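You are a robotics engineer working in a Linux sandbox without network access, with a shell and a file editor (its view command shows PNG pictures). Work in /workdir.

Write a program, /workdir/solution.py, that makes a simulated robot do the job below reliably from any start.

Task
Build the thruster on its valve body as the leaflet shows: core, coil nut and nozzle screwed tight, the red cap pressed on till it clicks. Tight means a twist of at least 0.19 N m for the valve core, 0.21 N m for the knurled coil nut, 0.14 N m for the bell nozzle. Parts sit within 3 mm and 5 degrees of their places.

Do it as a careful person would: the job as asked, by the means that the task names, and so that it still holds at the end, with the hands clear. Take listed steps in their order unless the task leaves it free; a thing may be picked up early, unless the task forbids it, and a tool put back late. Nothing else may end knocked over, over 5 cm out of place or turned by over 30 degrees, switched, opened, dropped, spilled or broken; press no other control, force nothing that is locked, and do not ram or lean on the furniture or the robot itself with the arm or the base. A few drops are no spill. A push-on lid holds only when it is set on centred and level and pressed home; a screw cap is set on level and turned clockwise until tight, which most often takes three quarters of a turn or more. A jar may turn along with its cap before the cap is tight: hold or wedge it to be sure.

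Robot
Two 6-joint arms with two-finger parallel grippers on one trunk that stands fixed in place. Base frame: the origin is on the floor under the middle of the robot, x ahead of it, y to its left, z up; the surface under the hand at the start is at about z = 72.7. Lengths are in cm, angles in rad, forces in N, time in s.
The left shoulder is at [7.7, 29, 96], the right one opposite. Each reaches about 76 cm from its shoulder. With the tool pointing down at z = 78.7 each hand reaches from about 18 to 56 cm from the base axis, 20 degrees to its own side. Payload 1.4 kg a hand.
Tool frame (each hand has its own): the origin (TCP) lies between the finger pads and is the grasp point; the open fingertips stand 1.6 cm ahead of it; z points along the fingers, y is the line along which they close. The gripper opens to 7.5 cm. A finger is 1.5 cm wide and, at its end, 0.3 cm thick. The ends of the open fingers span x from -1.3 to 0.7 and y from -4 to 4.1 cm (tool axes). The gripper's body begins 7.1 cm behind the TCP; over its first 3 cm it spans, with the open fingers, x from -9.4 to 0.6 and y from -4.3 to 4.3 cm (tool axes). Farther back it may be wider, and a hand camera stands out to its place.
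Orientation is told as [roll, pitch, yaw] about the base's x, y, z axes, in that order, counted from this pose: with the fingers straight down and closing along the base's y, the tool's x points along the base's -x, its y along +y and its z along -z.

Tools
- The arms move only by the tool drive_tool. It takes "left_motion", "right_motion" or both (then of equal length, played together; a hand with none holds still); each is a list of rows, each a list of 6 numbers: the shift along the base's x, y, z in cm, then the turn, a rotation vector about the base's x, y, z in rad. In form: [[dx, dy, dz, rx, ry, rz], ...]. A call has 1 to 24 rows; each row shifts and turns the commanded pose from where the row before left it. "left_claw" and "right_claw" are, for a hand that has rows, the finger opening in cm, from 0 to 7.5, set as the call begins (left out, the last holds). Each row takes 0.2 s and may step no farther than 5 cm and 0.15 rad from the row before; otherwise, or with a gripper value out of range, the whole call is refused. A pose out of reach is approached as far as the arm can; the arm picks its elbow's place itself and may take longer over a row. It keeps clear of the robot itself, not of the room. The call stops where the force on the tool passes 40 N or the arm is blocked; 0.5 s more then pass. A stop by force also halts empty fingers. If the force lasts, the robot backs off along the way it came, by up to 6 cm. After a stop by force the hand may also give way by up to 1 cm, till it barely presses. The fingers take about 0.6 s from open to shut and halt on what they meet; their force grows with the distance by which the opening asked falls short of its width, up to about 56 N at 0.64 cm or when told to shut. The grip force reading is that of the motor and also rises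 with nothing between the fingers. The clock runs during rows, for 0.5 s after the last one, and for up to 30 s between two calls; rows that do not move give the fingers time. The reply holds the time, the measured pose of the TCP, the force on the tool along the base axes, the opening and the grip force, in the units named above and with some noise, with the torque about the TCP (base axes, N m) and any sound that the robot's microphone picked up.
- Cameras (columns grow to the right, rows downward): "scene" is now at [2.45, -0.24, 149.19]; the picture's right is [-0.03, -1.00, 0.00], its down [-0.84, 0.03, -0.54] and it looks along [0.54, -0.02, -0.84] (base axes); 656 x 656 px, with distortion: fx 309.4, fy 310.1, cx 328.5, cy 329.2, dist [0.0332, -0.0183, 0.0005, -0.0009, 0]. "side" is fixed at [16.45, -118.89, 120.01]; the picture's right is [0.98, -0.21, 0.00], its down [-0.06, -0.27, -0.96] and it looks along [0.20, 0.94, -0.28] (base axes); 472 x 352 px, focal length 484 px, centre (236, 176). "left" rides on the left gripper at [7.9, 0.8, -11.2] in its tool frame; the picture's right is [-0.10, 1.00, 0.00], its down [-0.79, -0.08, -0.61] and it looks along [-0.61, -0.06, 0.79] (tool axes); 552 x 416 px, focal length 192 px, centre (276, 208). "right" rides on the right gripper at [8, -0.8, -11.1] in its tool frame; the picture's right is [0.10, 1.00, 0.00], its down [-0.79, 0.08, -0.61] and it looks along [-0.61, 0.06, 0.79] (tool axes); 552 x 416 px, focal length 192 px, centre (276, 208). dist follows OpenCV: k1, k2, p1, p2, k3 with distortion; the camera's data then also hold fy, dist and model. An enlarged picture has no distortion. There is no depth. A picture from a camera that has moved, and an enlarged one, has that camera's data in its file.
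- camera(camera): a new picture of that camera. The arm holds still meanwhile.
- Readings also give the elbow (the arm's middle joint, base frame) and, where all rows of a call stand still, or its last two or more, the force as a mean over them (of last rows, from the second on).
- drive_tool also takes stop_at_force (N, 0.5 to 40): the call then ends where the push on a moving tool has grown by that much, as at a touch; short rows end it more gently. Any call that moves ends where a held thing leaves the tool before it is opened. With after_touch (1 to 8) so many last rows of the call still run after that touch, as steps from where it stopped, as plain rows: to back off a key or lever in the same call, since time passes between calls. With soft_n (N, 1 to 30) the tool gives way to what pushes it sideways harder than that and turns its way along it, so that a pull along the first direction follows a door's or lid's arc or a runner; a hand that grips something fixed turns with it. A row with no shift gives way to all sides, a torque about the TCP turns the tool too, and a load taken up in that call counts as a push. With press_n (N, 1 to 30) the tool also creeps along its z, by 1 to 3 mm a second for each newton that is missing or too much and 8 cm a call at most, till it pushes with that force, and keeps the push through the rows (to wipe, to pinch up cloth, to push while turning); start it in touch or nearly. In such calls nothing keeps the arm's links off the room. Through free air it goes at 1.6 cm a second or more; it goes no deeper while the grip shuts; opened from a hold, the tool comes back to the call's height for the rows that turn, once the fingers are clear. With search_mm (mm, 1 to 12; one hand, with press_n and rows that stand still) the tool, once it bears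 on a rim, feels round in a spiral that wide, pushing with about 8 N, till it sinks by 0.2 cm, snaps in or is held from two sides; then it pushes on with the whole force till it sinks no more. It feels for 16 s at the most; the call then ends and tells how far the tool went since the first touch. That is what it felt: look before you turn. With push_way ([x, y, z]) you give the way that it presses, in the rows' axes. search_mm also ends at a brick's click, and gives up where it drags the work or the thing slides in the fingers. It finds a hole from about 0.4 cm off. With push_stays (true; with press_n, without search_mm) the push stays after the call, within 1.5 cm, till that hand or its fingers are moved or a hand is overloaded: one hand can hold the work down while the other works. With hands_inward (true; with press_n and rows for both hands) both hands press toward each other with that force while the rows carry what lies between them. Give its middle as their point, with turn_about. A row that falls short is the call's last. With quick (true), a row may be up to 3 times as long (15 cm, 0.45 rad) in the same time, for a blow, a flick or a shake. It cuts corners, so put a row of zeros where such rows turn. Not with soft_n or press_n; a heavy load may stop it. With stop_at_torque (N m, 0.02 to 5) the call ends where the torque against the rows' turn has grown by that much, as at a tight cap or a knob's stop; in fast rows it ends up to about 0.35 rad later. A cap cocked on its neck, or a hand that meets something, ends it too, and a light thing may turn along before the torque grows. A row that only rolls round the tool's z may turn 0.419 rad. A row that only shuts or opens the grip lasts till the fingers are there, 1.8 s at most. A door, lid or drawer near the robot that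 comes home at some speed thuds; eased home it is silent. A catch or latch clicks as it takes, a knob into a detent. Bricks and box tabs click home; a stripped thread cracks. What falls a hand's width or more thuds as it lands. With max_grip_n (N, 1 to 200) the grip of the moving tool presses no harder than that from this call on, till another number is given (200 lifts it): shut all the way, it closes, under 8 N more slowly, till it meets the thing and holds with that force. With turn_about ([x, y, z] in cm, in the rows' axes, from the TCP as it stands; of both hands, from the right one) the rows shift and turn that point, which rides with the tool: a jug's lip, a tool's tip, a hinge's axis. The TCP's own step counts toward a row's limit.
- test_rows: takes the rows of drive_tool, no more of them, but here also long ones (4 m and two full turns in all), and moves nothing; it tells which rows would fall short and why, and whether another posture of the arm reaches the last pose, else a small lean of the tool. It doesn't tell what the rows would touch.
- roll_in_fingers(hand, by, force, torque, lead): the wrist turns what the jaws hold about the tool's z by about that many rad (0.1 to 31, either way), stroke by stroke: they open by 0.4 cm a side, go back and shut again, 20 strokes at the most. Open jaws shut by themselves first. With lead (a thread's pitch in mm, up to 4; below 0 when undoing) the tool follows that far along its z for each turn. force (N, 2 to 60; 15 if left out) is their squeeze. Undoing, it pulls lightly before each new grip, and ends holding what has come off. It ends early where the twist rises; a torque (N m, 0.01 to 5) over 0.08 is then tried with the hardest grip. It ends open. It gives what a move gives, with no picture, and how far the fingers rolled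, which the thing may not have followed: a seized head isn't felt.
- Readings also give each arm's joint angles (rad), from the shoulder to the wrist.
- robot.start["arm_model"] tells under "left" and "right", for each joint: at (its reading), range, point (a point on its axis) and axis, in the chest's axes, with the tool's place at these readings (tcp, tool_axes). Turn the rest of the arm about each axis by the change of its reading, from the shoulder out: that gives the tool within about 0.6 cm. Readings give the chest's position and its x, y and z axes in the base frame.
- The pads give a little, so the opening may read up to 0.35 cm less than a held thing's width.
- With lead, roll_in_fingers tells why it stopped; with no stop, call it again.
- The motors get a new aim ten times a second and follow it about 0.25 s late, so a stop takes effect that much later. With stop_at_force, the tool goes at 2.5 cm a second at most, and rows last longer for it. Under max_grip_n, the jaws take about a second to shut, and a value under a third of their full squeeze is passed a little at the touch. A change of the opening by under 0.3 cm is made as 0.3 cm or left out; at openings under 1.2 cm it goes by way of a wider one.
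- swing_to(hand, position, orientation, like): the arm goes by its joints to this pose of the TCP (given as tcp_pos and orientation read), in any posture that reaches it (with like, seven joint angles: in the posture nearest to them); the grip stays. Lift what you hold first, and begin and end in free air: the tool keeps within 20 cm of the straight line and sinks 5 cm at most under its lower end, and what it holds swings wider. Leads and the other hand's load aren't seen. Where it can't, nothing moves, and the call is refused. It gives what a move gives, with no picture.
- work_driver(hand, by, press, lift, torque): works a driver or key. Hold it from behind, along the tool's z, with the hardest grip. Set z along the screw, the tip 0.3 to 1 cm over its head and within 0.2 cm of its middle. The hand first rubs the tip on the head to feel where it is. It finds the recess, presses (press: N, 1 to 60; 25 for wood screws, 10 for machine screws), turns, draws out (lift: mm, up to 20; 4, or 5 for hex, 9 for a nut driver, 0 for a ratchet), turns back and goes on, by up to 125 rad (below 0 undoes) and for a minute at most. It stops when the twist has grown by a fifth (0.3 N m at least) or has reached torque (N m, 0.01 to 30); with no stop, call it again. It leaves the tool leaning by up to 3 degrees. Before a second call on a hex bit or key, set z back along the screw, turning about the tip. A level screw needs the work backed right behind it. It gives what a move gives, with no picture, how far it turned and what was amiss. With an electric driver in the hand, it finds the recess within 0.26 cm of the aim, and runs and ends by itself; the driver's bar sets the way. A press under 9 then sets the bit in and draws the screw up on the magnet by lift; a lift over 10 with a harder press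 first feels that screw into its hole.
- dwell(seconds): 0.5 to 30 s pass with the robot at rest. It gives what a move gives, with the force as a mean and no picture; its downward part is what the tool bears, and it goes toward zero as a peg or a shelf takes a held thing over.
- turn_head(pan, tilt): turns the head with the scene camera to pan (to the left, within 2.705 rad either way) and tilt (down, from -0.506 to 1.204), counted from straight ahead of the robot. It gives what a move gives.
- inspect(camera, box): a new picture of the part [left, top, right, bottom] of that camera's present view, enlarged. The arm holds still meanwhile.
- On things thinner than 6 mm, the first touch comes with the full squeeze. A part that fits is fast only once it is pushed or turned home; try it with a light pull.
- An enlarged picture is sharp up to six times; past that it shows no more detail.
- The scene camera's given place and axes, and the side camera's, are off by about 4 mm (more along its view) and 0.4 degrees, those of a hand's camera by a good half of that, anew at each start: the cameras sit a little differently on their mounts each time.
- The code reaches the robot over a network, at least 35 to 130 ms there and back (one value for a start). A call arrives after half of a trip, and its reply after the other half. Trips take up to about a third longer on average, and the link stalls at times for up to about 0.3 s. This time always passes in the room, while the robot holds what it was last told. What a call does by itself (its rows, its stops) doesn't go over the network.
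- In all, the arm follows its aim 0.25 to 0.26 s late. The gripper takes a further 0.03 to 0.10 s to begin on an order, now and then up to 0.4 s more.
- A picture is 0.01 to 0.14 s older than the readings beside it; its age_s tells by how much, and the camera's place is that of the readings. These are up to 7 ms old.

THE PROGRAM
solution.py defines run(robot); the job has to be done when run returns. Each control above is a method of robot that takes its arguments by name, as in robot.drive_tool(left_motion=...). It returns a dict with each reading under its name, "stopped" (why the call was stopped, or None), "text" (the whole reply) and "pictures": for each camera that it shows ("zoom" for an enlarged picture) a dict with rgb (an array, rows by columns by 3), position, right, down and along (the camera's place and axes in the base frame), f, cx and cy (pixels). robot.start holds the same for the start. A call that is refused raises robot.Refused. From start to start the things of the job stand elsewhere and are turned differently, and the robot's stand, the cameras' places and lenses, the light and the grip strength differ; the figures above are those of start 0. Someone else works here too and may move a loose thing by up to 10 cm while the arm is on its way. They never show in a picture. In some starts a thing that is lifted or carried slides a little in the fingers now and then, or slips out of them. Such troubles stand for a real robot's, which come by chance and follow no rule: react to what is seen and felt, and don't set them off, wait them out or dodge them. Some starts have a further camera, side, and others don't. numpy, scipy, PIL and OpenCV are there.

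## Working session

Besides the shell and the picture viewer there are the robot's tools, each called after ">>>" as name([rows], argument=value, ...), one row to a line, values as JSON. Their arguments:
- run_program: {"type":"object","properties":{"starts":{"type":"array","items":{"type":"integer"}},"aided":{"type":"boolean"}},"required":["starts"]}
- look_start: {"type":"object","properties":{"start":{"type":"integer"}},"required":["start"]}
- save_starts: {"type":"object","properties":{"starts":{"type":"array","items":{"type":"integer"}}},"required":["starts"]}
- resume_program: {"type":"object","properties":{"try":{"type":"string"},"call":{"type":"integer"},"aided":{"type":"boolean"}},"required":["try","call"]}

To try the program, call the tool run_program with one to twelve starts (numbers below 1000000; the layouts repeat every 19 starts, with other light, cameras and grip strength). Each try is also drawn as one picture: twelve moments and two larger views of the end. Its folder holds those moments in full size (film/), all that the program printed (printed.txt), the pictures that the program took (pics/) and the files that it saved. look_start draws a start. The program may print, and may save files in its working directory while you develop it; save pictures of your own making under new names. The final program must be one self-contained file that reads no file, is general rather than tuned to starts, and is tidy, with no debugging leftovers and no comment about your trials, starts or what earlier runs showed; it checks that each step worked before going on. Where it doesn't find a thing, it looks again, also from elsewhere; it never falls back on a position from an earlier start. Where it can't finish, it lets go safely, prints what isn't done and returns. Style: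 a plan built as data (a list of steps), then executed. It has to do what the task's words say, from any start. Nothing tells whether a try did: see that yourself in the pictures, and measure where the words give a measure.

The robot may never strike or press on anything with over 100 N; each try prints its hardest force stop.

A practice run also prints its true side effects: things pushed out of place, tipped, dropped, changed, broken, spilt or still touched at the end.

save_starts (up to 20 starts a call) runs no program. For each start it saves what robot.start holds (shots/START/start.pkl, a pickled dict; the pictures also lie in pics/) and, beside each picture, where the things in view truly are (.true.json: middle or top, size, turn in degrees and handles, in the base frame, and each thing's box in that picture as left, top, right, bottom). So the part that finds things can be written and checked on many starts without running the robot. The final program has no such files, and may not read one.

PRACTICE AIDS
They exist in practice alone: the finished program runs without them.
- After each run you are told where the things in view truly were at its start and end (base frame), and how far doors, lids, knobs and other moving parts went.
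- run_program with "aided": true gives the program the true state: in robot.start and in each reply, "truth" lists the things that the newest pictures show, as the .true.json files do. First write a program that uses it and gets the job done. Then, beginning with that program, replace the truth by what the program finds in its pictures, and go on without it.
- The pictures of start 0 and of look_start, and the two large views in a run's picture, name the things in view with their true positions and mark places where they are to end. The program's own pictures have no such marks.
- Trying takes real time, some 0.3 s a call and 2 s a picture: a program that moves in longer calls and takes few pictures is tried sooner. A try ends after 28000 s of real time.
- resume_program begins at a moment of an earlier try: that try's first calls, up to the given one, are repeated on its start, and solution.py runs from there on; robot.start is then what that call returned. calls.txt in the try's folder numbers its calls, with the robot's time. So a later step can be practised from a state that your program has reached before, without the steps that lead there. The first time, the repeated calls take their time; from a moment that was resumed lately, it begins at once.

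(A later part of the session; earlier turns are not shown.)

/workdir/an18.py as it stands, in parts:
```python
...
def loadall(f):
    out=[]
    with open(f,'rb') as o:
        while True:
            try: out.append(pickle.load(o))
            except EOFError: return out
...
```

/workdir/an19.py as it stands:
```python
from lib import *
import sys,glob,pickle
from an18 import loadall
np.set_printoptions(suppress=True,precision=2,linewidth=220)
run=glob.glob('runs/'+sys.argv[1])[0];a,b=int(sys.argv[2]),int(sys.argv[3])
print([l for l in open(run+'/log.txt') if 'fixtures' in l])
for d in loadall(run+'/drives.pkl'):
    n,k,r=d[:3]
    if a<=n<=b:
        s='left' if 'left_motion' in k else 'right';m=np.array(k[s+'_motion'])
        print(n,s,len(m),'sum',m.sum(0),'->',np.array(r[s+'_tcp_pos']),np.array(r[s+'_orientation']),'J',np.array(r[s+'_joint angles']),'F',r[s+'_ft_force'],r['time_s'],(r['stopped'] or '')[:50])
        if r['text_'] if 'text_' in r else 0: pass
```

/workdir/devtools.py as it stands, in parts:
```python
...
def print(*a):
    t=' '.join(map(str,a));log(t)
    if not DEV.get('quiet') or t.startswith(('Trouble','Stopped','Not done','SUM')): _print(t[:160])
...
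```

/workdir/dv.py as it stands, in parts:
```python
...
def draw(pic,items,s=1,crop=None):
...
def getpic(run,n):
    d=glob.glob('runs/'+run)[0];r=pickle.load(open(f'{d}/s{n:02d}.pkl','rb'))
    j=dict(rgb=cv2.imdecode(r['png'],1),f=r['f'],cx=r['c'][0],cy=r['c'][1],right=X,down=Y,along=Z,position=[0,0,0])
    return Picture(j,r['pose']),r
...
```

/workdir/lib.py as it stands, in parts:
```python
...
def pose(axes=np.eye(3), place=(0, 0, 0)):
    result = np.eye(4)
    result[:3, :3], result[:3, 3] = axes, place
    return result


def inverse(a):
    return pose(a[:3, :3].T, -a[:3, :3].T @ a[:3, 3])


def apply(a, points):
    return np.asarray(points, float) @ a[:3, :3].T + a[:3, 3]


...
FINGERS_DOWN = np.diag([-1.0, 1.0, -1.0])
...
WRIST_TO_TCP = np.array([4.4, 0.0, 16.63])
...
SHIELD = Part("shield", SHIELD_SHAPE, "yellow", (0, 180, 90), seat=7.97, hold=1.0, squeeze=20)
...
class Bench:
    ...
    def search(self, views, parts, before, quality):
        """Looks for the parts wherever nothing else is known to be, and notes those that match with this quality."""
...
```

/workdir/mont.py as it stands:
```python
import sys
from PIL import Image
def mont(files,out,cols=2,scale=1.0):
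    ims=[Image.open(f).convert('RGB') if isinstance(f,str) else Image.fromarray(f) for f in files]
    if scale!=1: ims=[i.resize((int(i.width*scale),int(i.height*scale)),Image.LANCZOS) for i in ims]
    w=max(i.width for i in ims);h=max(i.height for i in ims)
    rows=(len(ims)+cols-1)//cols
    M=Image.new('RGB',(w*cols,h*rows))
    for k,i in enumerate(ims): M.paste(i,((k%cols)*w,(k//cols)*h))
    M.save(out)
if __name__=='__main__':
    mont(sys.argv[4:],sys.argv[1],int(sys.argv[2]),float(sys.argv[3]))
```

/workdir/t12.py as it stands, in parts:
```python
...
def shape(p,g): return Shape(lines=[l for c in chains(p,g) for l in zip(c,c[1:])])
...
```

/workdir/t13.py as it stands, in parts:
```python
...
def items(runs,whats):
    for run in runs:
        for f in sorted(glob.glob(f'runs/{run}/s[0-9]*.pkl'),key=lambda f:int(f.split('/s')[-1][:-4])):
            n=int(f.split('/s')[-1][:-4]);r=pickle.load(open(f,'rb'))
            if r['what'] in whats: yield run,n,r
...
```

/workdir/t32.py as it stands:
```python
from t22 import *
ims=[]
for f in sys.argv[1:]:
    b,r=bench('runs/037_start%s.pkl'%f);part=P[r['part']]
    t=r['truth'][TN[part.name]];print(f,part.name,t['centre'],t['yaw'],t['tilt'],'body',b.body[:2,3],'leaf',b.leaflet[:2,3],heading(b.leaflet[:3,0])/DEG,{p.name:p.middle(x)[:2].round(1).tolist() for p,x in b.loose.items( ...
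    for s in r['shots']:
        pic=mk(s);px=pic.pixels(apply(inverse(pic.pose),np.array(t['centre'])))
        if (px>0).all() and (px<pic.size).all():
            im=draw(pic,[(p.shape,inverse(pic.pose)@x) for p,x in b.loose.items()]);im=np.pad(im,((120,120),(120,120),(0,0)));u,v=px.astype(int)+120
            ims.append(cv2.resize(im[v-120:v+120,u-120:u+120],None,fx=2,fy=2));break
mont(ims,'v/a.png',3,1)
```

```bash
cd /workdir && python - <<'E'
import sys,glob;sys.path.insert(0,'.')
import numpy as np
from an18 import loadall
for d in loadall('runs/042_start17/drives.pkl'):
    if 402<d[0]<440 and 'left_motion' in d[1]: print(d[0],np.round(d[1]['left_motion'][0],3),d[2]['left_tcp_pos'],d[2]['left_joint angles'][4],[v[:90] for k,v in d[2].items() if 'reach' in k])
print()
for run in sorted(glob.glob('runs/0[34]*')):
    try: D=loadall(run+'/drives.pkl')
    except Exception: continue
    o=[(d[0],[v[:80] for k,v in d[2].items() if 'reach' in k]) for d in D if any('reach' in k for k in d[2])]
    if o: print(run,len(o),o[:3])
keys=set()
for run in sorted(glob.glob('runs/04*')):
    for d in loadall(run+'/drives.pkl'): keys|=set(d[2])
print(keys)
E
```

```text
403 [-1.215  1.222  0.734  0.034  0.055 -0.018] [44.76, 9.91, 77.81] -1.618 ['row 1 (row 1: joint 4 at its end (1 is at the shoulder); short by 2.0 cm and 0.07 rad)']
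404 [-0.575  0.957  0.535  0.022  0.023  0.014] [44.76, 9.91, 77.81] -1.618 ['row 1 (row 1: joint 4 at its end (1 is at the shoulder); short by 1.2 cm and 0.035 rad)']
407 [-0.458 -0.171  2.151 -0.004  0.02  -0.011] [44.8, 9.86, 77.78] -1.613 ['row 1 (row 1: joint 4 at its end (1 is at the shoulder); short by 2.2 cm and 0.017 rad)']
408 [-0.012  0.009 -0.338  0.     0.    -0.   ] [44.8, 9.85, 77.78] -1.613 ['row 1 (row 1: joint 4 at its end (1 is at the shoulder); short by 0.3 cm and 0.0 rad)']
409 [ 0.465 -0.387  0.957  0.031  0.015 -0.005] [40.01, -3.39, 80.12] 0.267 []
410 [-0.294 -0.597  0.101  0.02   0.05  -0.001] [37.68, -8.07, 80.91] 0.949 []
412 [-0.578 -0.425 -0.86  -0.028 -0.003  0.011] [36.66, -8.67, 76.85] 0.824 []
413 [ 0.497  0.899 -0.805 -0.001 -0.016 -0.009] [36.64, -8.07, 75.73] 0.806 []
414 [ 0.341 -0.541  0.965 -0.029 -0.004  0.004] [36.64, -8.16, 75.82] 0.801 []
415 [-0.071 -0.036  0.083  0.012  0.026  0.026] [36.59, -8.28, 75.93] 0.801 []
416 [-0.037  0.027 -0.099  0.001  0.002 -0.   ] [36.6, -8.3, 75.94] 0.801 []
417 [ 0.274 -0.169  3.758 -0.008 -0.014 -0.   ] [36.75, -8.37, 79.52] 0.892 []
419 [-1.515 -0.101  0.466  0.01   0.015 -0.009] [49.04, 3.95, 93.94] 0.115 []
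420 [ 1.762  0.694  0.148  0.027 -0.041  0.044] [51.39, 3.67, 94.59] 0.094 []
421 [-1.583 -0.702 -1.286 -0.011  0.093  0.009] [36.77, -8.2, 80.08] 0.956 []
422 [ 0.104  0.155 -2.066 -0.006 -0.023  0.004] [36.71, -8.57, 77.08] 0.855 []
423 [ 0.833 -0.686  0.111 -0.023 -0.028 -0.001] [36.84, -8.59, 75.93] 0.827 []
424 [-0.064  0.118 -0.292  0.007  0.001 -0.   ] [36.81, -8.43, 75.43] 0.826 []
425 [-4.050e-01  3.270e-01  3.576e+00  4.000e-03  1.100e-02  2.000e-03] [36.98, -8.44, 80.34] 0.934 []
426 [-1.300e-02  9.000e-03  1.206e+00 -1.000e-03 -2.000e-03 -0.000e+00] [50.58, 3.49, 90.54] 1.07 []
428 [-0.497  1.363 -0.79   0.01   0.04   0.024] [22.54, 50.98, 100.42] 1.185 []
431 [-1.924 -1.022 -0.114 -0.04   0.03   0.   ] [29.41, 12.12, 96.41] 1.031 []
433 [ 1.278 -0.082  0.03  -0.002 -0.015  0.024] [48.23, 13.7, 95.83] 0.881 []
435 [-0.663  1.394 -0.241  0.012  0.062  0.028] [52.15, 38.05, 96.62] 1.328 []
437 [-0.093  0.376  2.419  0.024 -0.081  0.008] [30.4, 37.51, 96.94] 1.052 []
439 [-0.618  1.057  0.222 -0.016  0.061  0.013] [22.53, 51.04, 100.56] 1.204 []

runs/031_start33 2 [(272, ["row 24 (row 24: the arm would meet the robot's body; short by 1.2 cm and 0.0 rad"]), (276, ["row 3 (row 3: the arm would meet the robot's body; short by 0.3 cm and 0.0 rad)"])]
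runs/035_start10 1 [(306, ["row 1 (row 1: the arm would meet the robot's body; short by 0.8 cm and 0.052 rad"])]
runs/037_start14 8 [(123, ["row 4 (row 4: the arm would meet the robot's body; short by 0.5 cm and 0.0 rad)"]), (124, ["row 2 (row 2: the arm would meet the robot's body; short by 0.3 cm and 0.0 rad)"]), (125, ["row 1 (row 1: the arm would meet the robot's body; short by 0.6 cm and 0.0 rad)"])]
runs/041_start109 1 [(257, ["row 24 (row 24: the arm would meet the robot's body; short by 1.4 cm and 0.0 rad"])]
runs/042_start0 1 [(581, ["row 19 (row 19: the arm would meet the robot's body; short by 0.5 cm and 0.017 r"])]
runs/042_start17 13 [(392, ['row 1 (row 1: joint 4 at its end (1 is at the shoulder); short by 0.6 cm and 0.0']), (393, ['row 1 (row 1: joint 4 at its end (1 is at the shoulder); short by 2.0 cm and 0.0']), (395, ['row 1 (row 1: joint 4 at its end (1 is at the shoulder); short by 2.2 cm and 0.0'])]
{'stopped in row 10 (left hand)', 'left_torque', 'left_grasp_force', 'right_joint angles', 'right hand out of reach, approached as far as the arm can', 'stopped in row 13 (left hand)', 'stopped in row 16 (right hand)', 'stopped in row 15 (left hand)', 'left_finger_gap', 'time_s', 'right_mean force', 'stopped', 'right_torque', 'chest axes', 'chest position', 'stopped in row 24 (left hand)', 'stopped in row 2 (right hand)', 'right_ft_force', 'head pan, tilt', "right joints allow a turn about the tool's z of", 'stops so far', 'right_grasp_force', 'left hand out of reach, approached as far as the arm can', 'stopped in row 8 (left hand)', 'left_orientation', 'left_joint angles', 'left_ft_force', 'right_orientation', 'right_tcp_pos', 'right_elbow', 'heard', 'stopped in row 1 (left hand)', 'left_mean force', 'stopped in row 7 (left hand)', 'left_elbow', 'stopped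 in row 6 (left hand)', 'stopped in row 4 (left hand)', 'right_finger_gap', 'left_tcp_pos', "left joints allow a turn about the tool's z of"}
```

```bash
cd /workdir && export OMP_NUM_THREADS=1 OPENBLAS_NUM_THREADS=1 && python - <<'E'
import sys,glob;sys.path.insert(0,'.')
import numpy as np
from lib import *
from an18 import loadall
np.set_printoptions(suppress=True,precision=2,linewidth=220)
for run in ['031_start33','035_start10','037_start14','041_start109','042_start0']:
    D=loadall('runs/'+run+'/drives.pkl')
    for a,d in zip(D,D[1:]):
        o=[v[:8]+v[-30:] for k,v in d[2].items() if 'reach' in k]
        if o:
            s='left' if 'left_motion' in d[1] else 'right';m=np.array(d[1][s+'_motion']);r=d[2]
            T=pose(Rotation.from_euler('xyz',r[s+'_orientation']).as_matrix()@FINGERS_DOWN,r[s+'_tcp_pos'])
            print(run,d[0],s,len(m),o,'dt %.1f'%(r['time_s']-a[2]['time_s']),'from',a[2][s+'_tcp_pos'],'sum',m.sum(0)[:3],'to',r[s+'_tcp_pos'],'cam',apply(T,(8.2,0,-11.6)),'wrist',apply(T,-WRIST_TO_TCP),'body',apply(T,(-9,0,-8)))
E
```

```text
031_start33 272 right 24 ['row 24 (; short by 1.2 cm and 0.0 rad)'] dt 6.0 from [21.41, -51.64, 101.17] sum [ -0.21  64.41 -19.45] to [21.34, 13.84, 84.15] cam [23.9   0.05 86.37] wrist [23.19  5.2  98.91] body [21.46 14.42 96.18]
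031_start33 276 right 5 ['row 3 (r; short by 0.3 cm and 0.0 rad)'] dt 1.3 from [21.69, 13.74, 81.37] sum [-0.92  0.48 -3.82] to [21.45, 14.01, 78.32] cam [23.78  0.2  80.7 ] wrist [23.24  5.51 93.17] body [21.65 14.74 90.34]
035_start10 306 right 2 ['row 1 (rshort by 0.8 cm and 0.052 rad)'] dt 0.8 from [21.73, 0.32, 75.46] sum [-1.19  0.4  -1.01] to [21.68, 0.26, 75.28] cam [19.39 -4.09 88.61] wrist [25.14  8.09 90.2 ] body [26.22 10.02 80.67]
037_start14 123 right 5 ['row 4 (r; short by 0.5 cm and 0.0 rad)'] dt 1.9 from [21.58, 13.59, 81.37] sum [ 0.22  0.58 -4.16] to [21.3, 13.79, 77.8] cam [23.7   0.02 80.33] wrist [23.07  5.46 92.74] body [21.44 14.64 89.81]
037_start14 124 right 3 ['row 2 (r; short by 0.3 cm and 0.0 rad)'] dt 1.0 from [21.3, 13.79, 77.8] sum [ 0.12  1.56 -0.75] to [21.54, 14.24, 76.96] cam [24.04  0.45 79.26] wrist [23.24  5.64 91.76] body [21.56 14.87 88.99]
037_start14 125 right 2 ['row 1 (r; short by 0.6 cm and 0.0 rad)'] dt 0.8 from [21.54, 14.24, 76.96] sum [ 0.08 -0.08 -0.71] to [21.52, 14.4, 77.04] cam [24.07  0.6  79.27] wrist [23.25  5.74 91.8 ] body [21.54 14.97 89.07]
037_start14 126 right 2 ['row 1 (r; short by 0.7 cm and 0.0 rad)'] dt 0.8 from [21.52, 14.4, 77.04] sum [ 0.    0.07 -0.63] to [21.44, 14.38, 76.94] cam [24.05  0.59 79.17] wrist [23.26  5.73 91.7 ] body [21.49 14.95 88.97]
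037_start14 127 right 2 ['row 1 (r; short by 0.5 cm and 0.0 rad)'] dt 0.8 from [21.44, 14.38, 76.94] sum [ 0.16  0.08 -0.55] to [21.44, 14.39, 76.95] cam [24.05  0.6  79.18] wrist [23.26  5.74 91.71] body [21.49 14.96 88.98]
037_start14 133 right 9 ['row 8 (r; short by 0.4 cm and 0.0 rad)'] dt 2.2 from [34.38, 12.31, 86.25] sum [-13.81   1.38  -9.02] to [22.12, 14.08, 80.04] cam [20.53  0.24 82.8 ] wrist [21.89  5.79 95.11] body [22.88 15.01 92.02]
037_start14 134 right 4 ['row 1 (rshort by 0.8 cm and 0.052 rad)'] dt 0.9 from [22.12, 14.08, 80.04] sum [-0.89 -0.06 -2.05] to [22.12, 14.08, 80.04] cam [20.53  0.24 82.8 ] wrist [21.89  5.79 95.11] body [22.88 15.01 92.02]
037_start14 135 right 5 ['row 3 (rshort by 0.9 cm and 0.017 rad)'] dt 1.2 from [22.12, 14.08, 80.04] sum [-0.7  -0.18 -3.37] to [22.16, 13.97, 78.62] cam [20.48  0.12 81.32] wrist [21.77  5.62 93.66] body [22.83 14.86 90.61]
041_start109 257 right 24 ['row 24 (; short by 1.4 cm and 0.0 rad)'] dt 6.4 from [21.63, -51.34, 101.29] sum [ -0.3   64.37 -19.94] to [21.38, 14.02, 83.91] cam [23.94  0.23 86.16] wrist [23.23  5.4  98.68] body [21.49 14.63 95.94]
042_start0 581 left 24 ['row 19 (short by 0.5 cm and 0.017 rad)'] dt 12.8 from [21.35, 49.54, 100.13] sum [  5.15 -37.27 -19.24] to [20.45, 12.42, 84.43] cam [20.11 11.5  98.6 ] wrist [27.41  0.69 94.91] body [26.97  2.33 85.28]
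```

```bash
cd /workdir && export OMP_NUM_THREADS=1 OPENBLAS_NUM_THREADS=1 && python - <<'E'
import sys,glob;sys.path.insert(0,'.')
import numpy as np
from an18 import loadall
np.set_printoptions(suppress=True,precision=2,linewidth=220)
R=[]
for run in sorted(glob.glob('runs/0[34]*')):
    try: D=loadall(run+'/drives.pkl')
    except Exception: continue
    for d in D:
        s='left' if 'left_motion' in d[1] else 'right';r=d[2];J=r[s+'_joint angles']
        o=any('reach' in k for k in r)
        if J[0]>1.06 or o: R.append((J[0],run[5:],d[0],s,o,J,r[s+'_elbow'],r[s+'_tcp_pos']))
R.sort(key=lambda x:-x[0]);seen=set()
for x in R:
    k=(x[1],x[4],round(x[0],1))
    if k not in seen: seen.add(k);print(*x)
E
grep -n -A12 "^25[0-9]@" runs/041_start109/log.txt | head -30 | cut -c1-160; grep -B2 "^257@\|^258@" runs/041_start109/log.txt | head
```

```text
1.262 042_start18 597 left False [1.262, 1.105, 0.0, 1.005, 0.218, 1.457, -0.209] [13.77, 5.6, 107.9] [24.61, -31.46, 80.78]
1.25 042_start18 608 left False [1.25, 1.229, 0.0, 0.84, 0.354, 1.403, -0.314] [14.5, 4.47, 104.91] [24.87, -31.12, 77.64]
1.208 033_start37 232 left False [1.208, 0.789, 0.0, 1.588, 0.051, 1.545, -0.141] [13.41, 10.59, 114.6] [25.54, -20.86, 80.07]
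1.183 042_start0 229 left False [1.183, 0.696, 0.0, 1.824, -0.157, 1.691, 0.162] [13.2, 12.51, 116.31] [26.83, -17.48, 79.72]
1.176 037_start6 108 left False [1.176, 0.326, 0.0, 1.593, 0.576, 1.656, 0.133] [9.99, 20.32, 120.99] [24.67, -12.6, 96.44]
1.175 042_start5 495 right False [1.175, 0.883, 0.0, 1.597, 0.468, 2.183, -1.868] [14.59, -9.31, 112.79] [36.12, 8.37, 79.13]
1.171 037_start9 488 right False [1.171, 1.007, 0.0, 1.265, 0.012, 1.688, 0.044] [15.52, -7.61, 110.08] [31.8, 26.54, 79.89]
1.166 037_start14 288 right False [1.166, 0.707, 0.0, 1.826, -0.112, 1.7, 0.286] [13.51, -12.4, 116.1] [26.84, 16.33, 78.56]
1.154 037_start14 133 right True [1.154, 0.567, 0.0, 2.018, -0.173, 1.333, -0.18] [12.6, -15.22, 118.29] [22.12, 14.08, 80.04]
1.15 037_start14 293 right False [1.15, 0.649, 0.0, 1.84, -0.108, 1.695, 0.274] [13.32, -13.6, 117.02] [27.67, 16.27, 80.85]
1.15 042_start0 228 left False [1.15, 0.618, 0.0, 1.794, -0.026, 1.684, 0.159] [13.09, 14.2, 117.49] [28.1, -16.38, 82.77]
1.148 042_start2 418 left False [1.148, 0.84, 0.0, 1.504, 0.244, 2.066, 0.723] [14.92, 10.29, 113.6] [32.54, -16.08, 79.21]
1.145 042_start10 390 right False [1.145, 0.922, 0.0, 1.332, 0.688, 1.445, -0.92] [15.5, -8.99, 112.0] [27.1, 13.21, 76.81]
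1.143 038_start14 302 right False [1.143, 0.628, 0.0, 1.789, -0.017, 1.684, 0.267] [13.3, -14.08, 117.41] [27.98, 16.47, 82.44]
1.141 042_start18 519 left False [1.141, 0.194, 0.0, 1.906, 0.271, 2.033, 0.307] [8.92, 23.6, 121.91] [30.09, -7.58, 95.38]
1.133 037_start8 225 right False [1.133, 1.206, 0.0, 0.946, 0.728, 1.789, -1.909] [17.29, -5.9, 105.41] [37.42, 19.03, 75.44]
1.121 037_start14 123 right True [1.121, 0.641, 0.0, 2.002, -0.168, 1.136, -0.456] [13.71, -14.0, 117.19] [21.3, 13.79, 77.8]
1.121 041_start109 261 right False [1.121, 0.658, 0.0, 2.007, -0.215, 1.14, -0.449] [13.91, -13.69, 116.92] [21.57, 14.18, 77.41]
1.119 031_start33 273 right False [1.119, 0.513, 0.0, 1.983, -0.038, 1.122, -0.464] [12.48, -16.6, 119.01] [21.33, 13.91, 82.58]
1.119 031_start33 276 right True [1.119, 0.63, 0.0, 1.997, -0.164, 1.133, -0.447] [13.7, -14.17, 117.3] [21.45, 14.01, 78.32]
1.119 041_start109 257 right True [1.119, 0.487, 0.0, 1.955, 0.017, 1.122, -0.464] [12.29, -17.09, 119.31] [21.38, 14.02, 83.91]
1.115 033_start37 231 left False [1.115, 0.574, 0.0, 1.183, 0.698, 1.545, -0.138] [13.19, 15.31, 118.2] [29.65, -17.87, 98.12]
1.108 042_start17 372 left False [1.108, 0.881, 0.0, 1.602, -0.052, 1.698, 0.192] [16.0, 10.0, 112.81] [31.49, -18.17, 76.08]
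1.107 035_start10 305 right False [1.107, 0.949, 0.0, 1.44, 1.011, 1.595, -0.019] [16.51, -9.0, 111.41] [21.73, 0.32, 75.46]
1.107 041_start104 81 right False [1.107, 0.819, 0.0, 1.719, -0.335, 1.623, -0.005] [15.51, -11.0, 114.0] [32.28, 20.48, 79.59]
1.105 035_start10 306 right True [1.105, 0.955, 0.0, 1.442, 1.007, 1.592, -0.017] [16.58, -9.01, 111.31] [21.68, 0.26, 75.28]
1.105 041_start100 443 left False [1.105, 0.84, 0.0, 1.766, 0.78, 1.955, -0.859] [15.69, 10.71, 113.6] [28.4, 6.2, 75.38]
1.1 042_start5 448 left False [1.1, 0.805, 0.0, 1.379, 0.794, 1.536, 0.176] [15.5, 11.31, 114.3] [24.86, -9.94, 80.72]
1.1 042_start8 380 left False [1.1, 0.859, 0.0, 1.496, 0.045, 1.611, 0.054] [16.0, 10.39, 113.3] [32.1, -20.19, 79.55]
1.094 034_start40 295 right False [1.094, 0.595, 0.0, 2.222, -0.398, 1.239, -0.332] [13.7, -15.09, 117.9] [21.99, 9.85, 76.09]
1.094 037_start6 480 left False [1.094, 0.339, 0.0, 1.665, 0.496, 1.59, 0.073] [10.89, 20.41, 120.9] [27.31, -11.26, 94.22]
1.086 042_start15 164 left False [1.086, 0.993, 0.0, 1.401, 1.051, 2.061, -1.04] [17.31, 8.71, 110.4] [33.16, 2.54, 77.81]
1.086 042_start3 47 right False [1.086, 0.846, 0.0, 1.791, -0.278, 1.621, 0.068] [16.22, -10.8, 113.5] [31.07, 16.35, 74.83]
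1.08 037_start9 66 right False [1.08, 0.867, 0.0, 1.735, -0.379, 1.613, -0.03] [16.39, -10.5, 113.08] [33.24, 19.23, 77.0]
1.08 041_start108 74 right False [1.08, 0.831, 0.0, 1.459, 0.335, 1.553, 0.012] [16.09, -11.01, 113.81] [30.15, 15.96, 79.08]
1.079 031_start31 78 right False [1.079, 0.848, 0.0, 1.429, 0.267, 1.585, 0.073] [16.29, -10.81, 113.41] [31.5, 17.84, 79.77]
1.068 037_start13 71 right False [1.068, 0.827, 0.0, 1.728, -0.091, 1.545, -0.012] [16.31, -11.2, 113.92] [30.54, 15.39, 75.27]
1.065 034_start43 42 right False [1.065, 0.674, 0.0, 1.923, -0.061, 1.159, -0.579] [15.0, -13.91, 116.6] [24.81, 13.02, 77.34]
1.063 041_start105 74 left False [1.063, 0.911, 0.0, 1.349, 0.237, 1.511, -0.028] [17.1, 10.01, 112.19] [32.76, -19.75, 79.36]
0.939 042_start0 581 left True [0.939, 0.756, 0.0, 1.665, 1.375, 1.648, -0.007] [17.89, 13.81, 115.19] [20.45, 12.42, 84.43]
0.143 042_start17 407 left True [0.143, 1.093, 0.0, 2.292, -1.613, 0.803, 1.131] [31.22, 26.41, 108.2] [44.8, 9.86, 77.78]
181:252@394 mounted [0.68 0.68] [0.02 -0.03 -0.09] <72>
182:253@394 DONE shield T [47.0, 3.9, 81.6] y172.0 t0
183-STATE 253
184:256@399 survey [0.71 0.86 0.61]
185:256@399 grasp coil nut right 1.07  False
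186:258@407 off after travel [0.36 0.36 -0.98 0.00 -0.01 -0.01]
187-260@408 hover 0.85 [-0.06 -0.02 0.05] 0.37 <73>
188-  262@411 down [-0.10 -0.20 -0.22]
189-  265@414 at part [-0.13 -0.23 -0.02]
190-268@417 hold 2.81 [0.71 0.72 0.72] [0.29 0.01 1.13] 0.59 <74>
191-STATE 268
192-268@417 offer 70.00 0.18
193-269@421 off after travel [-0.99 0.77 0.33 0.01 -0.01 0.03]
194-271@422 hold 2.81 [0.73 0.74 0.74] [0.27 0.01 1.16] 0.07 <75>
195-272@422 stack 0.58 [0.07 0.24 0.05 0.33 -0.08 0.00] <76>
196-276@426 stack 0.60 [-0.12 0.01 -0.21 0.34 0.09 -0.01] <77>
197-279@430 settled [-0.01 0.02 13.02]
198-  280@431 lower 12.42 [-0.03 0.00 12.36] [0.00 -0.20 1.20]
256@399 survey [0.71 0.86 0.61]
256@399 grasp coil nut right 1.07  False
258@407 off after travel [0.36 0.36 -0.98 0.00 -0.01 -0.01]
```

```bash
cd /workdir && export OMP_NUM_THREADS=1 OPENBLAS_NUM_THREADS=1 && sed -i "s/runs\/037_start%s.pkl/runs\/042_start%s.pkl/" t32.py && python t32.py 10/survey490 15/survey271 8/survey473 17/survey601 11/survey616 5/survey504 12/survey638 7/survey74 7/survey606 | cut -c1-330
```

```text
10/survey490 filter [40.6, 7.7, 74.0] 20.0 180 body [51.3  9. ] leaf [57.9 24.5] 4.317535224193003 {'cap': [40.1, 9.0], 'coil nut': [40.6, 4.9], 'valve core': [42.0, -1.9], 'nozzle': [34.2, 40.2]}
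15/survey271 filter [57.0, 17.6, 74.0] -119.0 180 body [56.2  8.9] leaf [65.1 17.2] 11.275202034008148 {'cap': [32.7, 17.7], 'shield': [54.1, 16.7], 'coil nut': [49.8, 18.7], 'valve core': [40.8, 10.5], 'nozzle': [40.9, 34.5]}
8/survey473 filter [36.9, 9.2, 74.0] -142.0 180 body [52.  9.] leaf [58.  31.3] 15.582136454343667 {'shield': [35.2, 8.9], 'coil nut': [53.8, 3.7], 'valve core': [43.2, -8.3], 'nozzle': [52.6, 12.8]}
17/survey601 filter [59.3, -7.5, 74.3] 19.0 90 body [51.4  4. ] leaf [61.6 29.3] -1.1622260604245767 {'cap': [58.1, -7.6], 'shield': [53.5, -29.6]}
11/survey616 valve core [18.5, 9.9, 74.8] -160.0 90 body [51.4  4.1] leaf [61.3 13.8] -4.7701564458884205 {'coil': [49.4, 18.1], 'coil nut': [39.3, 3.7], 'nozzle': [48.7, 43.7]}
5/survey504 valve core [60.6, 30.7, 74.8] -163.0 90 body [51.8  3.5] leaf [61.7 12.3] 1.7174660353731153 {'cap': [58.9, 6.8], 'shield': [39.3, -27.2], 'coil nut': [31.4, -0.3], 'nozzle': [50.1, -12.0]}
12/survey638 nozzle [57.6, 1.6, 74.8] 6.0 94 body [56.9  9.1] leaf [66.6 29.6] 13.868424405729543 {'cap': [28.4, 19.5], 'coil': [67.6, 14.3], 'shield': [25.0, 27.8], 'coil nut': [51.4, 8.7], 'valve core': [38.0, 25.1]}
7/survey74 nozzle [48.5, 3.8, 76.4] -121.0 0 body [51.8  4.2] leaf [59.8 21.4] -2.0740096578694587 {'cap': [46.6, 16.7], 'coil': [28.6, 38.9], 'shield': [40.1, -5.9], 'filter': [39.1, 24.9], 'coil nut': [61.9, -12.9], 'valve core': [33.7, 12.3]}
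7/survey606 coil nut [57.4, 2.1, 74.0] 131.0 152 body [51.8  4.2] leaf [59.8 21.4] -2.0740096578694587 {'cap': [49.3, 22.6], 'coil': [45.2, 15.5], 'shield': [52.4, -4.4], 'filter': [45.4, -1.9], 'coil nut': [38.7, 5.6], 'valve core': [34.8, 4.4], 'nozzle': [38.7, 6.6]}
```

View /workdir/v/a.png

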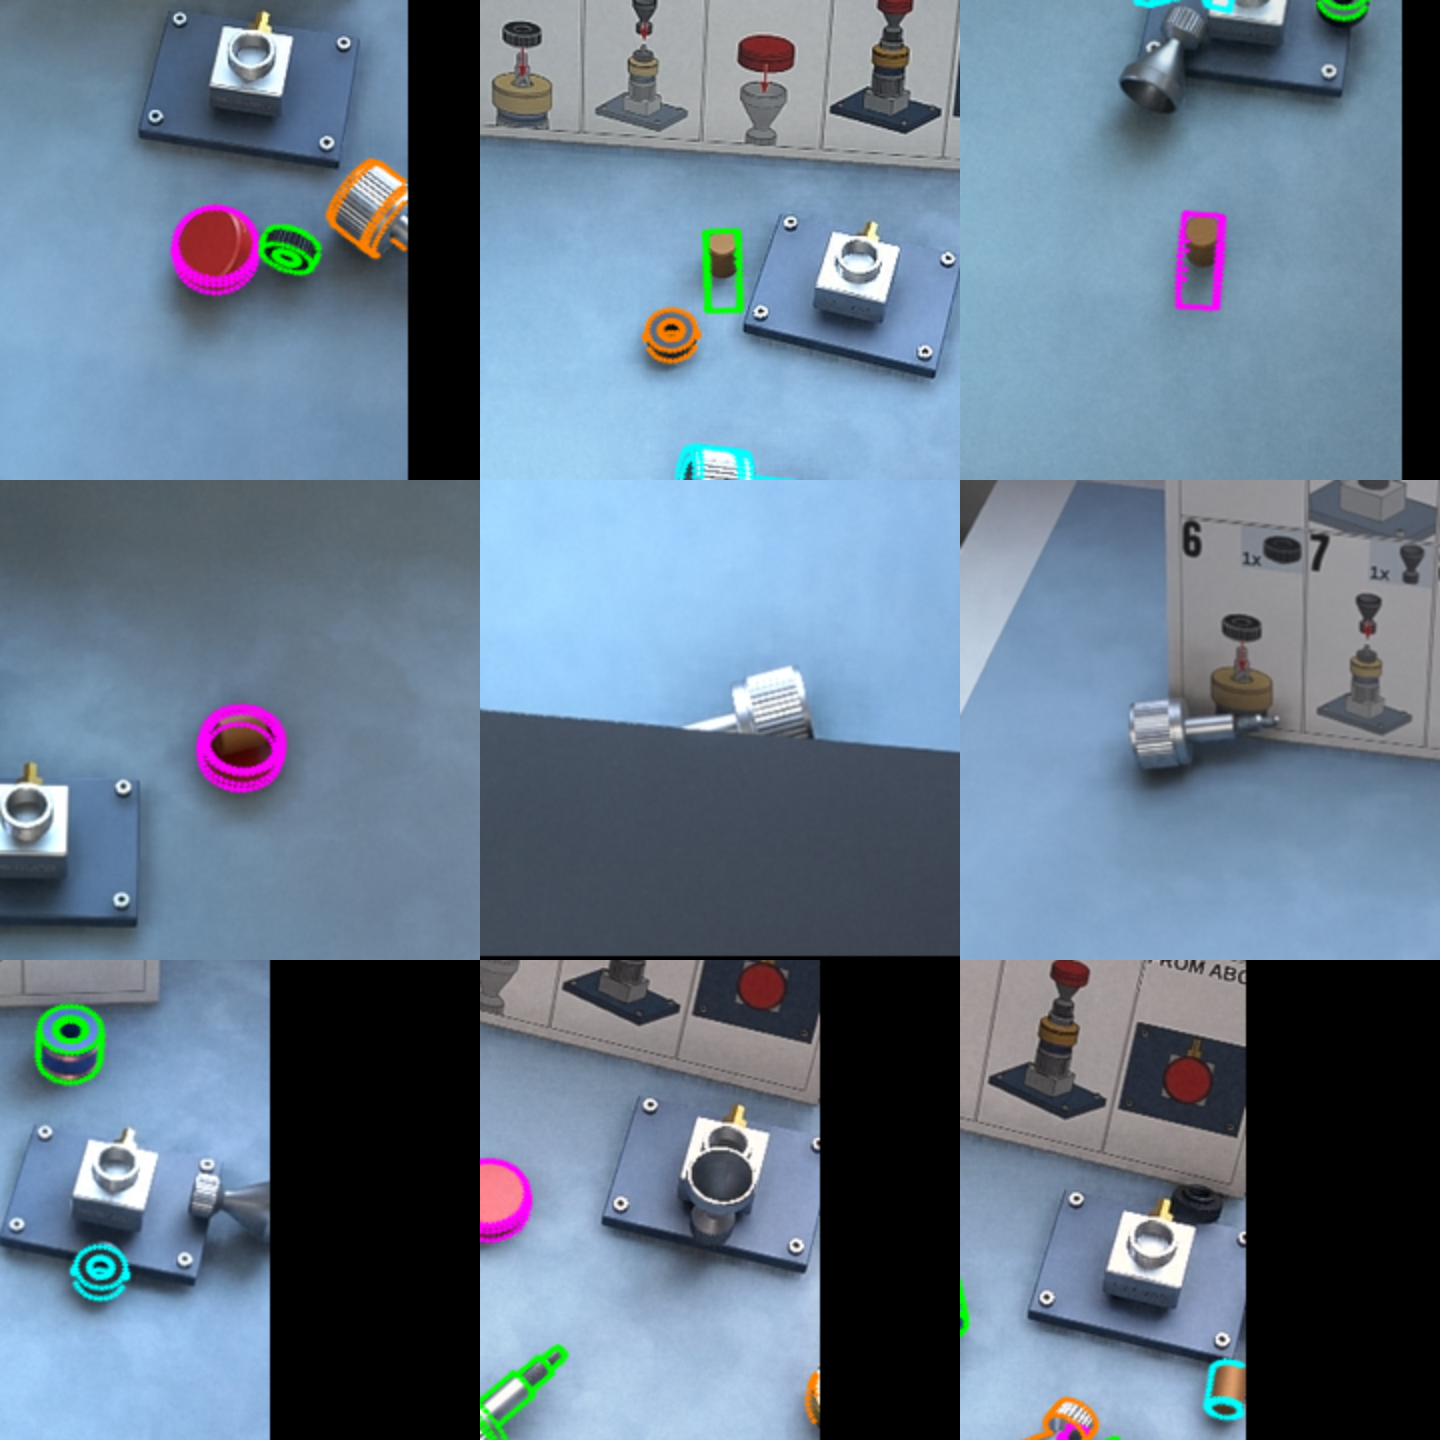

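```bash
cd /workdir && export OMP_NUM_THREADS=1 OPENBLAS_NUM_THREADS=1 && grep -B1 "no longer where" runs/042*/log.txt | grep hover | sed 's/runs\///;s/\/log.txt-/ /' | cut -c1-100 > /tmp/l.txt; cat /tmp/l.txt; python - <<'E'
import re,cv2,sys
sys.path.insert(0,'.')
from mont import mont
ims=[]
for l in open('/tmp/l.txt'):
    run=l.split()[0];n=int(re.search(r'<(\d+)>',l)[1])
    im=cv2.imread(f'runs/{run}/s{n:02d}.jpg')[...,::-1].copy();cv2.putText(im,run[9:]+' '+str(n),(5,35),0,1.2,(255,255,0),2);ims.append(im)
mont(ims[:30],'v/a.png',6,.55)
E
```

```text
042_start0 374@674 hover 0.18 [1.59 -0.85 0.23] 0.17 <59>
042_start0 394@721 hover 0.20 [1.75 -0.52 0.07] 0.11 <60>
042_start10 183@304 hover 0.35 [0.07 -0.35 -0.22] 0.34 <40>
042_start10 195@332 hover 0.36 [-0.28 -0.11 -0.03] 0.33 <41>
042_start10 537@926 hover 0.22 [-0.85 -0.41 -0.39] 0.21 <68>
042_start10 548@958 hover 0.25 [-0.66 -0.68 0.76] 0.20 <69>
042_start17 40@70 hover 0.13 [0.70 -0.73 -0.68] 0.11 <19>
042_start17 68@124 hover 0.27 [-0.51 -0.01 0.25] 0.27 <23>
042_start17 91@168 hover 0.27 [-0.11 0.52 0.22] 0.20 <24>
042_start17 236@442 hover 0.32 [-0.27 0.56 -0.43] 0.36 <44>
042_start17 249@474 hover 0.32 [-0.30 0.68 -0.44] 0.36 <45>
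042_start18 172@326 hover 0.18 [-0.03 2.28 0.48] 0.18 <35>
042_start3 516@912 hover 0.17 [0.07 1.09 0.13] 0.13 <79>
042_start5 41@67 hover 0.11 [-1.10 1.98 -0.41] 0.11 <19>
042_start7 429@801 hover 0.30 [-0.63 0.91 -0.38] 0.27 <67>
042_start8 59@109 hover 0.23 [-0.17 0.10 -0.56] 0.39 <22>
042_start8 72@143 hover 0.35 [-0.14 -0.04 -0.19] 0.25 <23>
042_start8 306@573 hover 0.29 [-0.89 -1.14 -0.46] 0.31 <50>
042_start8 519@984 hover 0.20 [0.09 0.23 -0.64] 0.21 <64>
```

View /workdir/v/a.png

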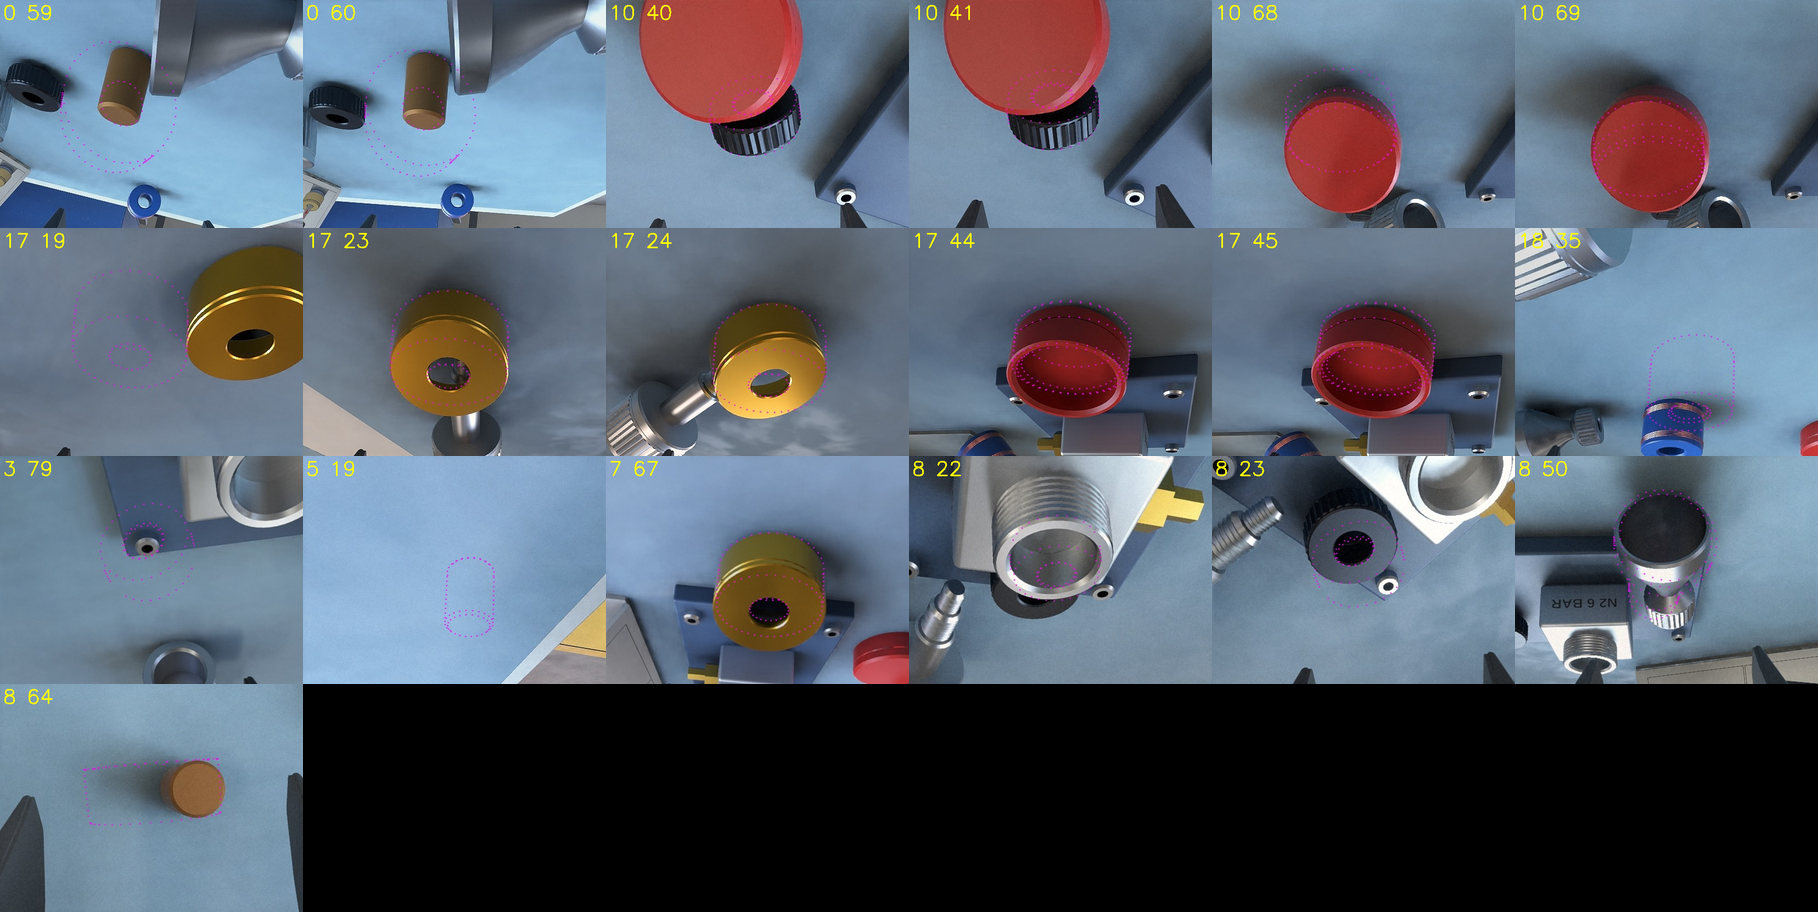

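```bash
cd /workdir && export OMP_NUM_THREADS=1 OPENBLAS_NUM_THREADS=1 && for p in cap shield "coil nut" filter coil nozzle "valve core"; do echo -n "$p: "; grep -h "PLATE $p \[" runs/042*/log.txt | grep -v ", [0-6]\?[0-9]\.[0-9]\]" | sed 's/.* t\([0-9]*\) .*/\1/' | sort -n | uniq -c | awk '{printf "%s×%s ",$2,$1}'; echo; done; grep -h "SEEN cap" runs/03[57]*/log.txt | sed 's/.* t\([0-9]*\)$/\1/' | sort -n | uniq -c | awk '{printf "%s×%s ",$2,$1}'; echo; python an19.py 042_start2 253 261 | cut -c1-200; python an19.py 042_start12 396 404| cut -c1-200;  python an19.py 042_start0 65 74| cut -c1-200
```

```text
cap: 0×7 12×1 38×1 42×1 90×1 166×1 180×8 
shield: 0×2 15×1 17×1 90×2 180×9 
coil nut: 0×17 90×8 152×1 180×11 
filter: 0×2 90×12 180×9 
coil: 0×7 42×1 90×4 180×10 
nozzle: 0×1 80×23 81×5 94×3 180×2 
valve core: 0×6 90×10 106×25 116×1 
0×51 90×4 180×7 
['6@7 fixtures 0.82 0.84 [47.44 4.14]\n']
253 left 1 sum [ 0.01 -0.    0.01 -0.   -0.    0.  ] -> [53.95 18.52 74.92] [ 0.01 -0.92 -0.68] J [ 0.13  0.79  0.    2.02 -0.5   1.15 -0.36] F [-2.2, -0.8, 0.8] 482.3 
254 left 4 sum [-1.1   0.22  4.86  0.01  0.02  0.  ] -> [53.41 18.66 78.07] [-0.   -0.9  -0.67] J [ 0.13  0.68  0.    2.03 -0.39  1.15 -0.36] F [1.2, -1.3, -2.6] 483.6 
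256 left 24 sum [-7.37  8.97 -0.17 -0.78  1.82  1.6 ] -> [45.82 27.52 79.4 ] [-0.04  0.64  1.55] J [-0.27  0.88  0.    1.59  0.84  0.95  1.23] F [-2.0, -1.1, 0.9] 489.4 
257 left 2 sum [-0.02  0.13 -0.01 -0.01  0.02  0.02] -> [45.72 27.68 79.39] [-0.    0.65  1.59] J [-0.28  0.88  0.    1.59  0.85  0.94  1.26] F [-3.2, -1.4, 1.0] 490.4 
258 left 4 sum [-0.87 -0.01 -3.46 -0.01 -0.05 -0.03] -> [45.64 28.01 76.54] [-0.04  0.66  1.58] J [-0.29  0.95  0.    1.61  0.76  0.93  1.24] F [0.6, 0.1, 1.4] 491.8 
259 left 2 sum [ 1.27  0.3  -0.69  0.01 -0.03  0.  ] -> [45.67 28.   75.44] [-0.03  0.67  1.58] J [-0.29  0.98  0.    1.6   0.74  0.93  1.24] F [-1.9, -0.6, 1.2] 492.7 
260 left 1 sum [-0.04  0.   -0.08  0.    0.   -0.  ] -> [45.82 28.   75.45] [-0.04  0.67  1.58] J [-0.29  0.98  0.    1.6   0.73  0.92  1.24] F [-2.4, -1.6, 0.7] 493.5 
261 left 5 sum [ 0.66  0.2   8.01  0.01 -0.04  0.  ] -> [46.09 28.02 80.96] [-0.06  0.67  1.56] J [-0.29  0.85  0.    1.59  0.86  0.92  1.24] F [0.0, -0.9, -1.0] 495.0 
['6@7 fixtures 0.79 0.82 [56.87 9.10]\n']
396 left 1 sum [ 0.01 -0.02  0.04 -0.   -0.   -0.  ] -> [30.62 -5.76 75.16] [-0.05 -0.89 -1.52] J [ 0.8   0.68  0.    2.19 -0.44  0.98 -0.53] F [-0.6, 1.0, 0.8] 727.2 
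397 left 4 sum [ 0.27 -0.3   5.18 -0.01 -0.01  0.  ] -> [30.71 -5.81 78.7 ] [-0.04 -0.9  -1.53] J [ 0.8   0.56  0.    2.19 -0.33  0.98 -0.53] F [-0.6, -0.5, -2.4] 728.6 
399 left 21 sum [ 0.52 33.04 -1.71  1.61  0.23  0.14] -> [31.87 26.11 79.03] [ 0.02  0.69 -1.52] J [ 0.59  0.73  0.    2.    0.86  2.11 -0.81] F [-0.1, -1.1, 0.5] 733.8 
400 left 4 sum [ 0.81 -1.17 -2.51 -0.02 -0.05  0.  ] -> [32.07 25.76 76.41] [ 0.03  0.68 -1.52] J [ 0.6   0.81  0.    1.98  0.79  2.11 -0.8 ] F [-1.9, 1.3, 0.5] 735.2 
401 left 3 sum [-0.13  0.08 -1.33  0.    0.    0.  ] -> [32.28 26.01 76.14] [ 0.04  0.72 -1.52] J [ 0.61  0.84  0.    1.97  0.79  2.15 -0.79] F [-1.4, 0.4, 7.0] 736.4 
402 left 1 sum [-0.   -0.02 -0.03 -0.   -0.    0.  ] -> [32.32 25.98 75.76] [ 0.05  0.72 -1.52] J [ 0.61  0.85  0.    1.97  0.77  2.15 -0.79] F [-2.3, 2.1, 6.0] 737.6 
403 left 5 sum [-0.66  0.47  7.22  0.02  0.03 -0.  ] -> [32.33 26.06 81.12] [ 0.05  0.71 -1.51] J [ 0.61  0.68  0.    1.99  0.92  2.15 -0.79] F [1.3, -0.7, -1.2] 739.2 
404 left 24 sum [-2.99 18.35 12.49 -0.37 -0.62  1.67] -> [28.57 44.76 93.28] [0.16 0.04 0.23] J [-0.44  0.17  0.    1.84  1.14  1.73 -0.22] F [-0.2, 0.2, -0.7] 744.6 
['6@7 fixtures 0.79 0.83 [57.70 -5.62]\n']
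65 right 1 sum [-0.02 -0.01 -0.05 -0.    0.    0.  ] -> [ 55.95 -16.71  74.99] [ 0.08 -0.88 -0.74] J [0.43 0.92 0.   1.61 0.07 2.31 0.92] F [-0.9, -0.2, 0.9] 108.4 
66 right 4 sum [ 1.23  0.5   6.83  0.02 -0.05 -0.01] -> [ 56.12 -16.69  78.49] [ 0.09 -0.89 -0.74] J [0.43 0.84 0.   1.6  0.16 2.31 0.92] F [-0.1, 0.1, -1.6] 109.8 
68 right 24 sum [-26.93  -0.73  10.94  -1.3    1.53   2.03] -> [ 30.67 -16.82  91.4 ] [-0.13  0.61  1.94] J [ 0.94  0.3   0.    1.99  1.09  2.15 -0.97] F [0.9, 2.4, 0.0] 115.8 
69 right 7 sum [ -0.28   0.18 -13.44  -0.03   0.04   0.06] -> [ 30.11 -16.8   79.23] [-0.04  0.63  2.07] J [ 0.96  0.61  0.    2.14  0.67  2.15 -1.04] F [0.3, -0.3, 0.7] 117.8 
70 right 4 sum [ 0.42  0.02 -1.98 -0.02 -0.05  0.02] -> [ 30.13 -16.79  76.78] [-0.05  0.64  2.08] J [ 0.97  0.69  0.    2.15  0.57  2.16 -1.04] F [1.0, -0.5, 0.9] 119.3 
71 right 3 sum [ 0.81  1.37 -1.17  0.03 -0.02  0.  ] -> [ 30.61 -16.21  75.66] [-0.07  0.64  2.08] J [ 0.97  0.74  0.    2.12  0.53  2.17 -1.05] F [0.1, -2.1, 1.9] 120.5 
72 right 1 sum [-0.    0.02 -0.01  0.    0.   -0.  ] -> [ 30.67 -16.13  75.62] [-0.07  0.64  2.07] J [ 0.97  0.74  0.    2.12  0.53  2.17 -1.05] F [0.8, -1.3, 2.2] 121.9 
73 right 5 sum [ 0.33  0.22  7.06  0.01 -0.01 -0.01] -> [ 31.05 -15.78  81.17] [-0.08  0.64  2.06] J [ 0.97  0.57  0.    2.11  0.7   2.17 -1.05] F [0.7, -0.2, -1.6] 123.5 
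74 right 24 sum [  1.12 -25.    10.07   0.52  -0.32  -1.72] -> [ 32.36 -40.5   91.34] [-0.23  0.07  0.31] J [-0.17  0.17  0.    1.94  0.98  1.8  -0.49] F [-0.9, 0.3, -1.9] 129.0 
```

```bash
cd /workdir && export OMP_NUM_THREADS=1 OPENBLAS_NUM_THREADS=1 && cp -r src src_ctx9 && python - <<'E'
from dv import *
ims=[]
for run,n in [('042_start0',24),('042_start0',25),('042_start5',49),('042_start0',23),('042_start15',24),('042_start5',48)]:
    pic,r=getpic(run,n);w=inverse(pic.pose)@r['where']
    im=draw(pic,[(SHIELD.shape,w)],2,crop=12)
    ims.append(cv2.resize(im,(900,int(900*im.shape[0]/im.shape[1]))))
mont(ims,'v/a.png',2,1)
E
```

```text
(no output)
```

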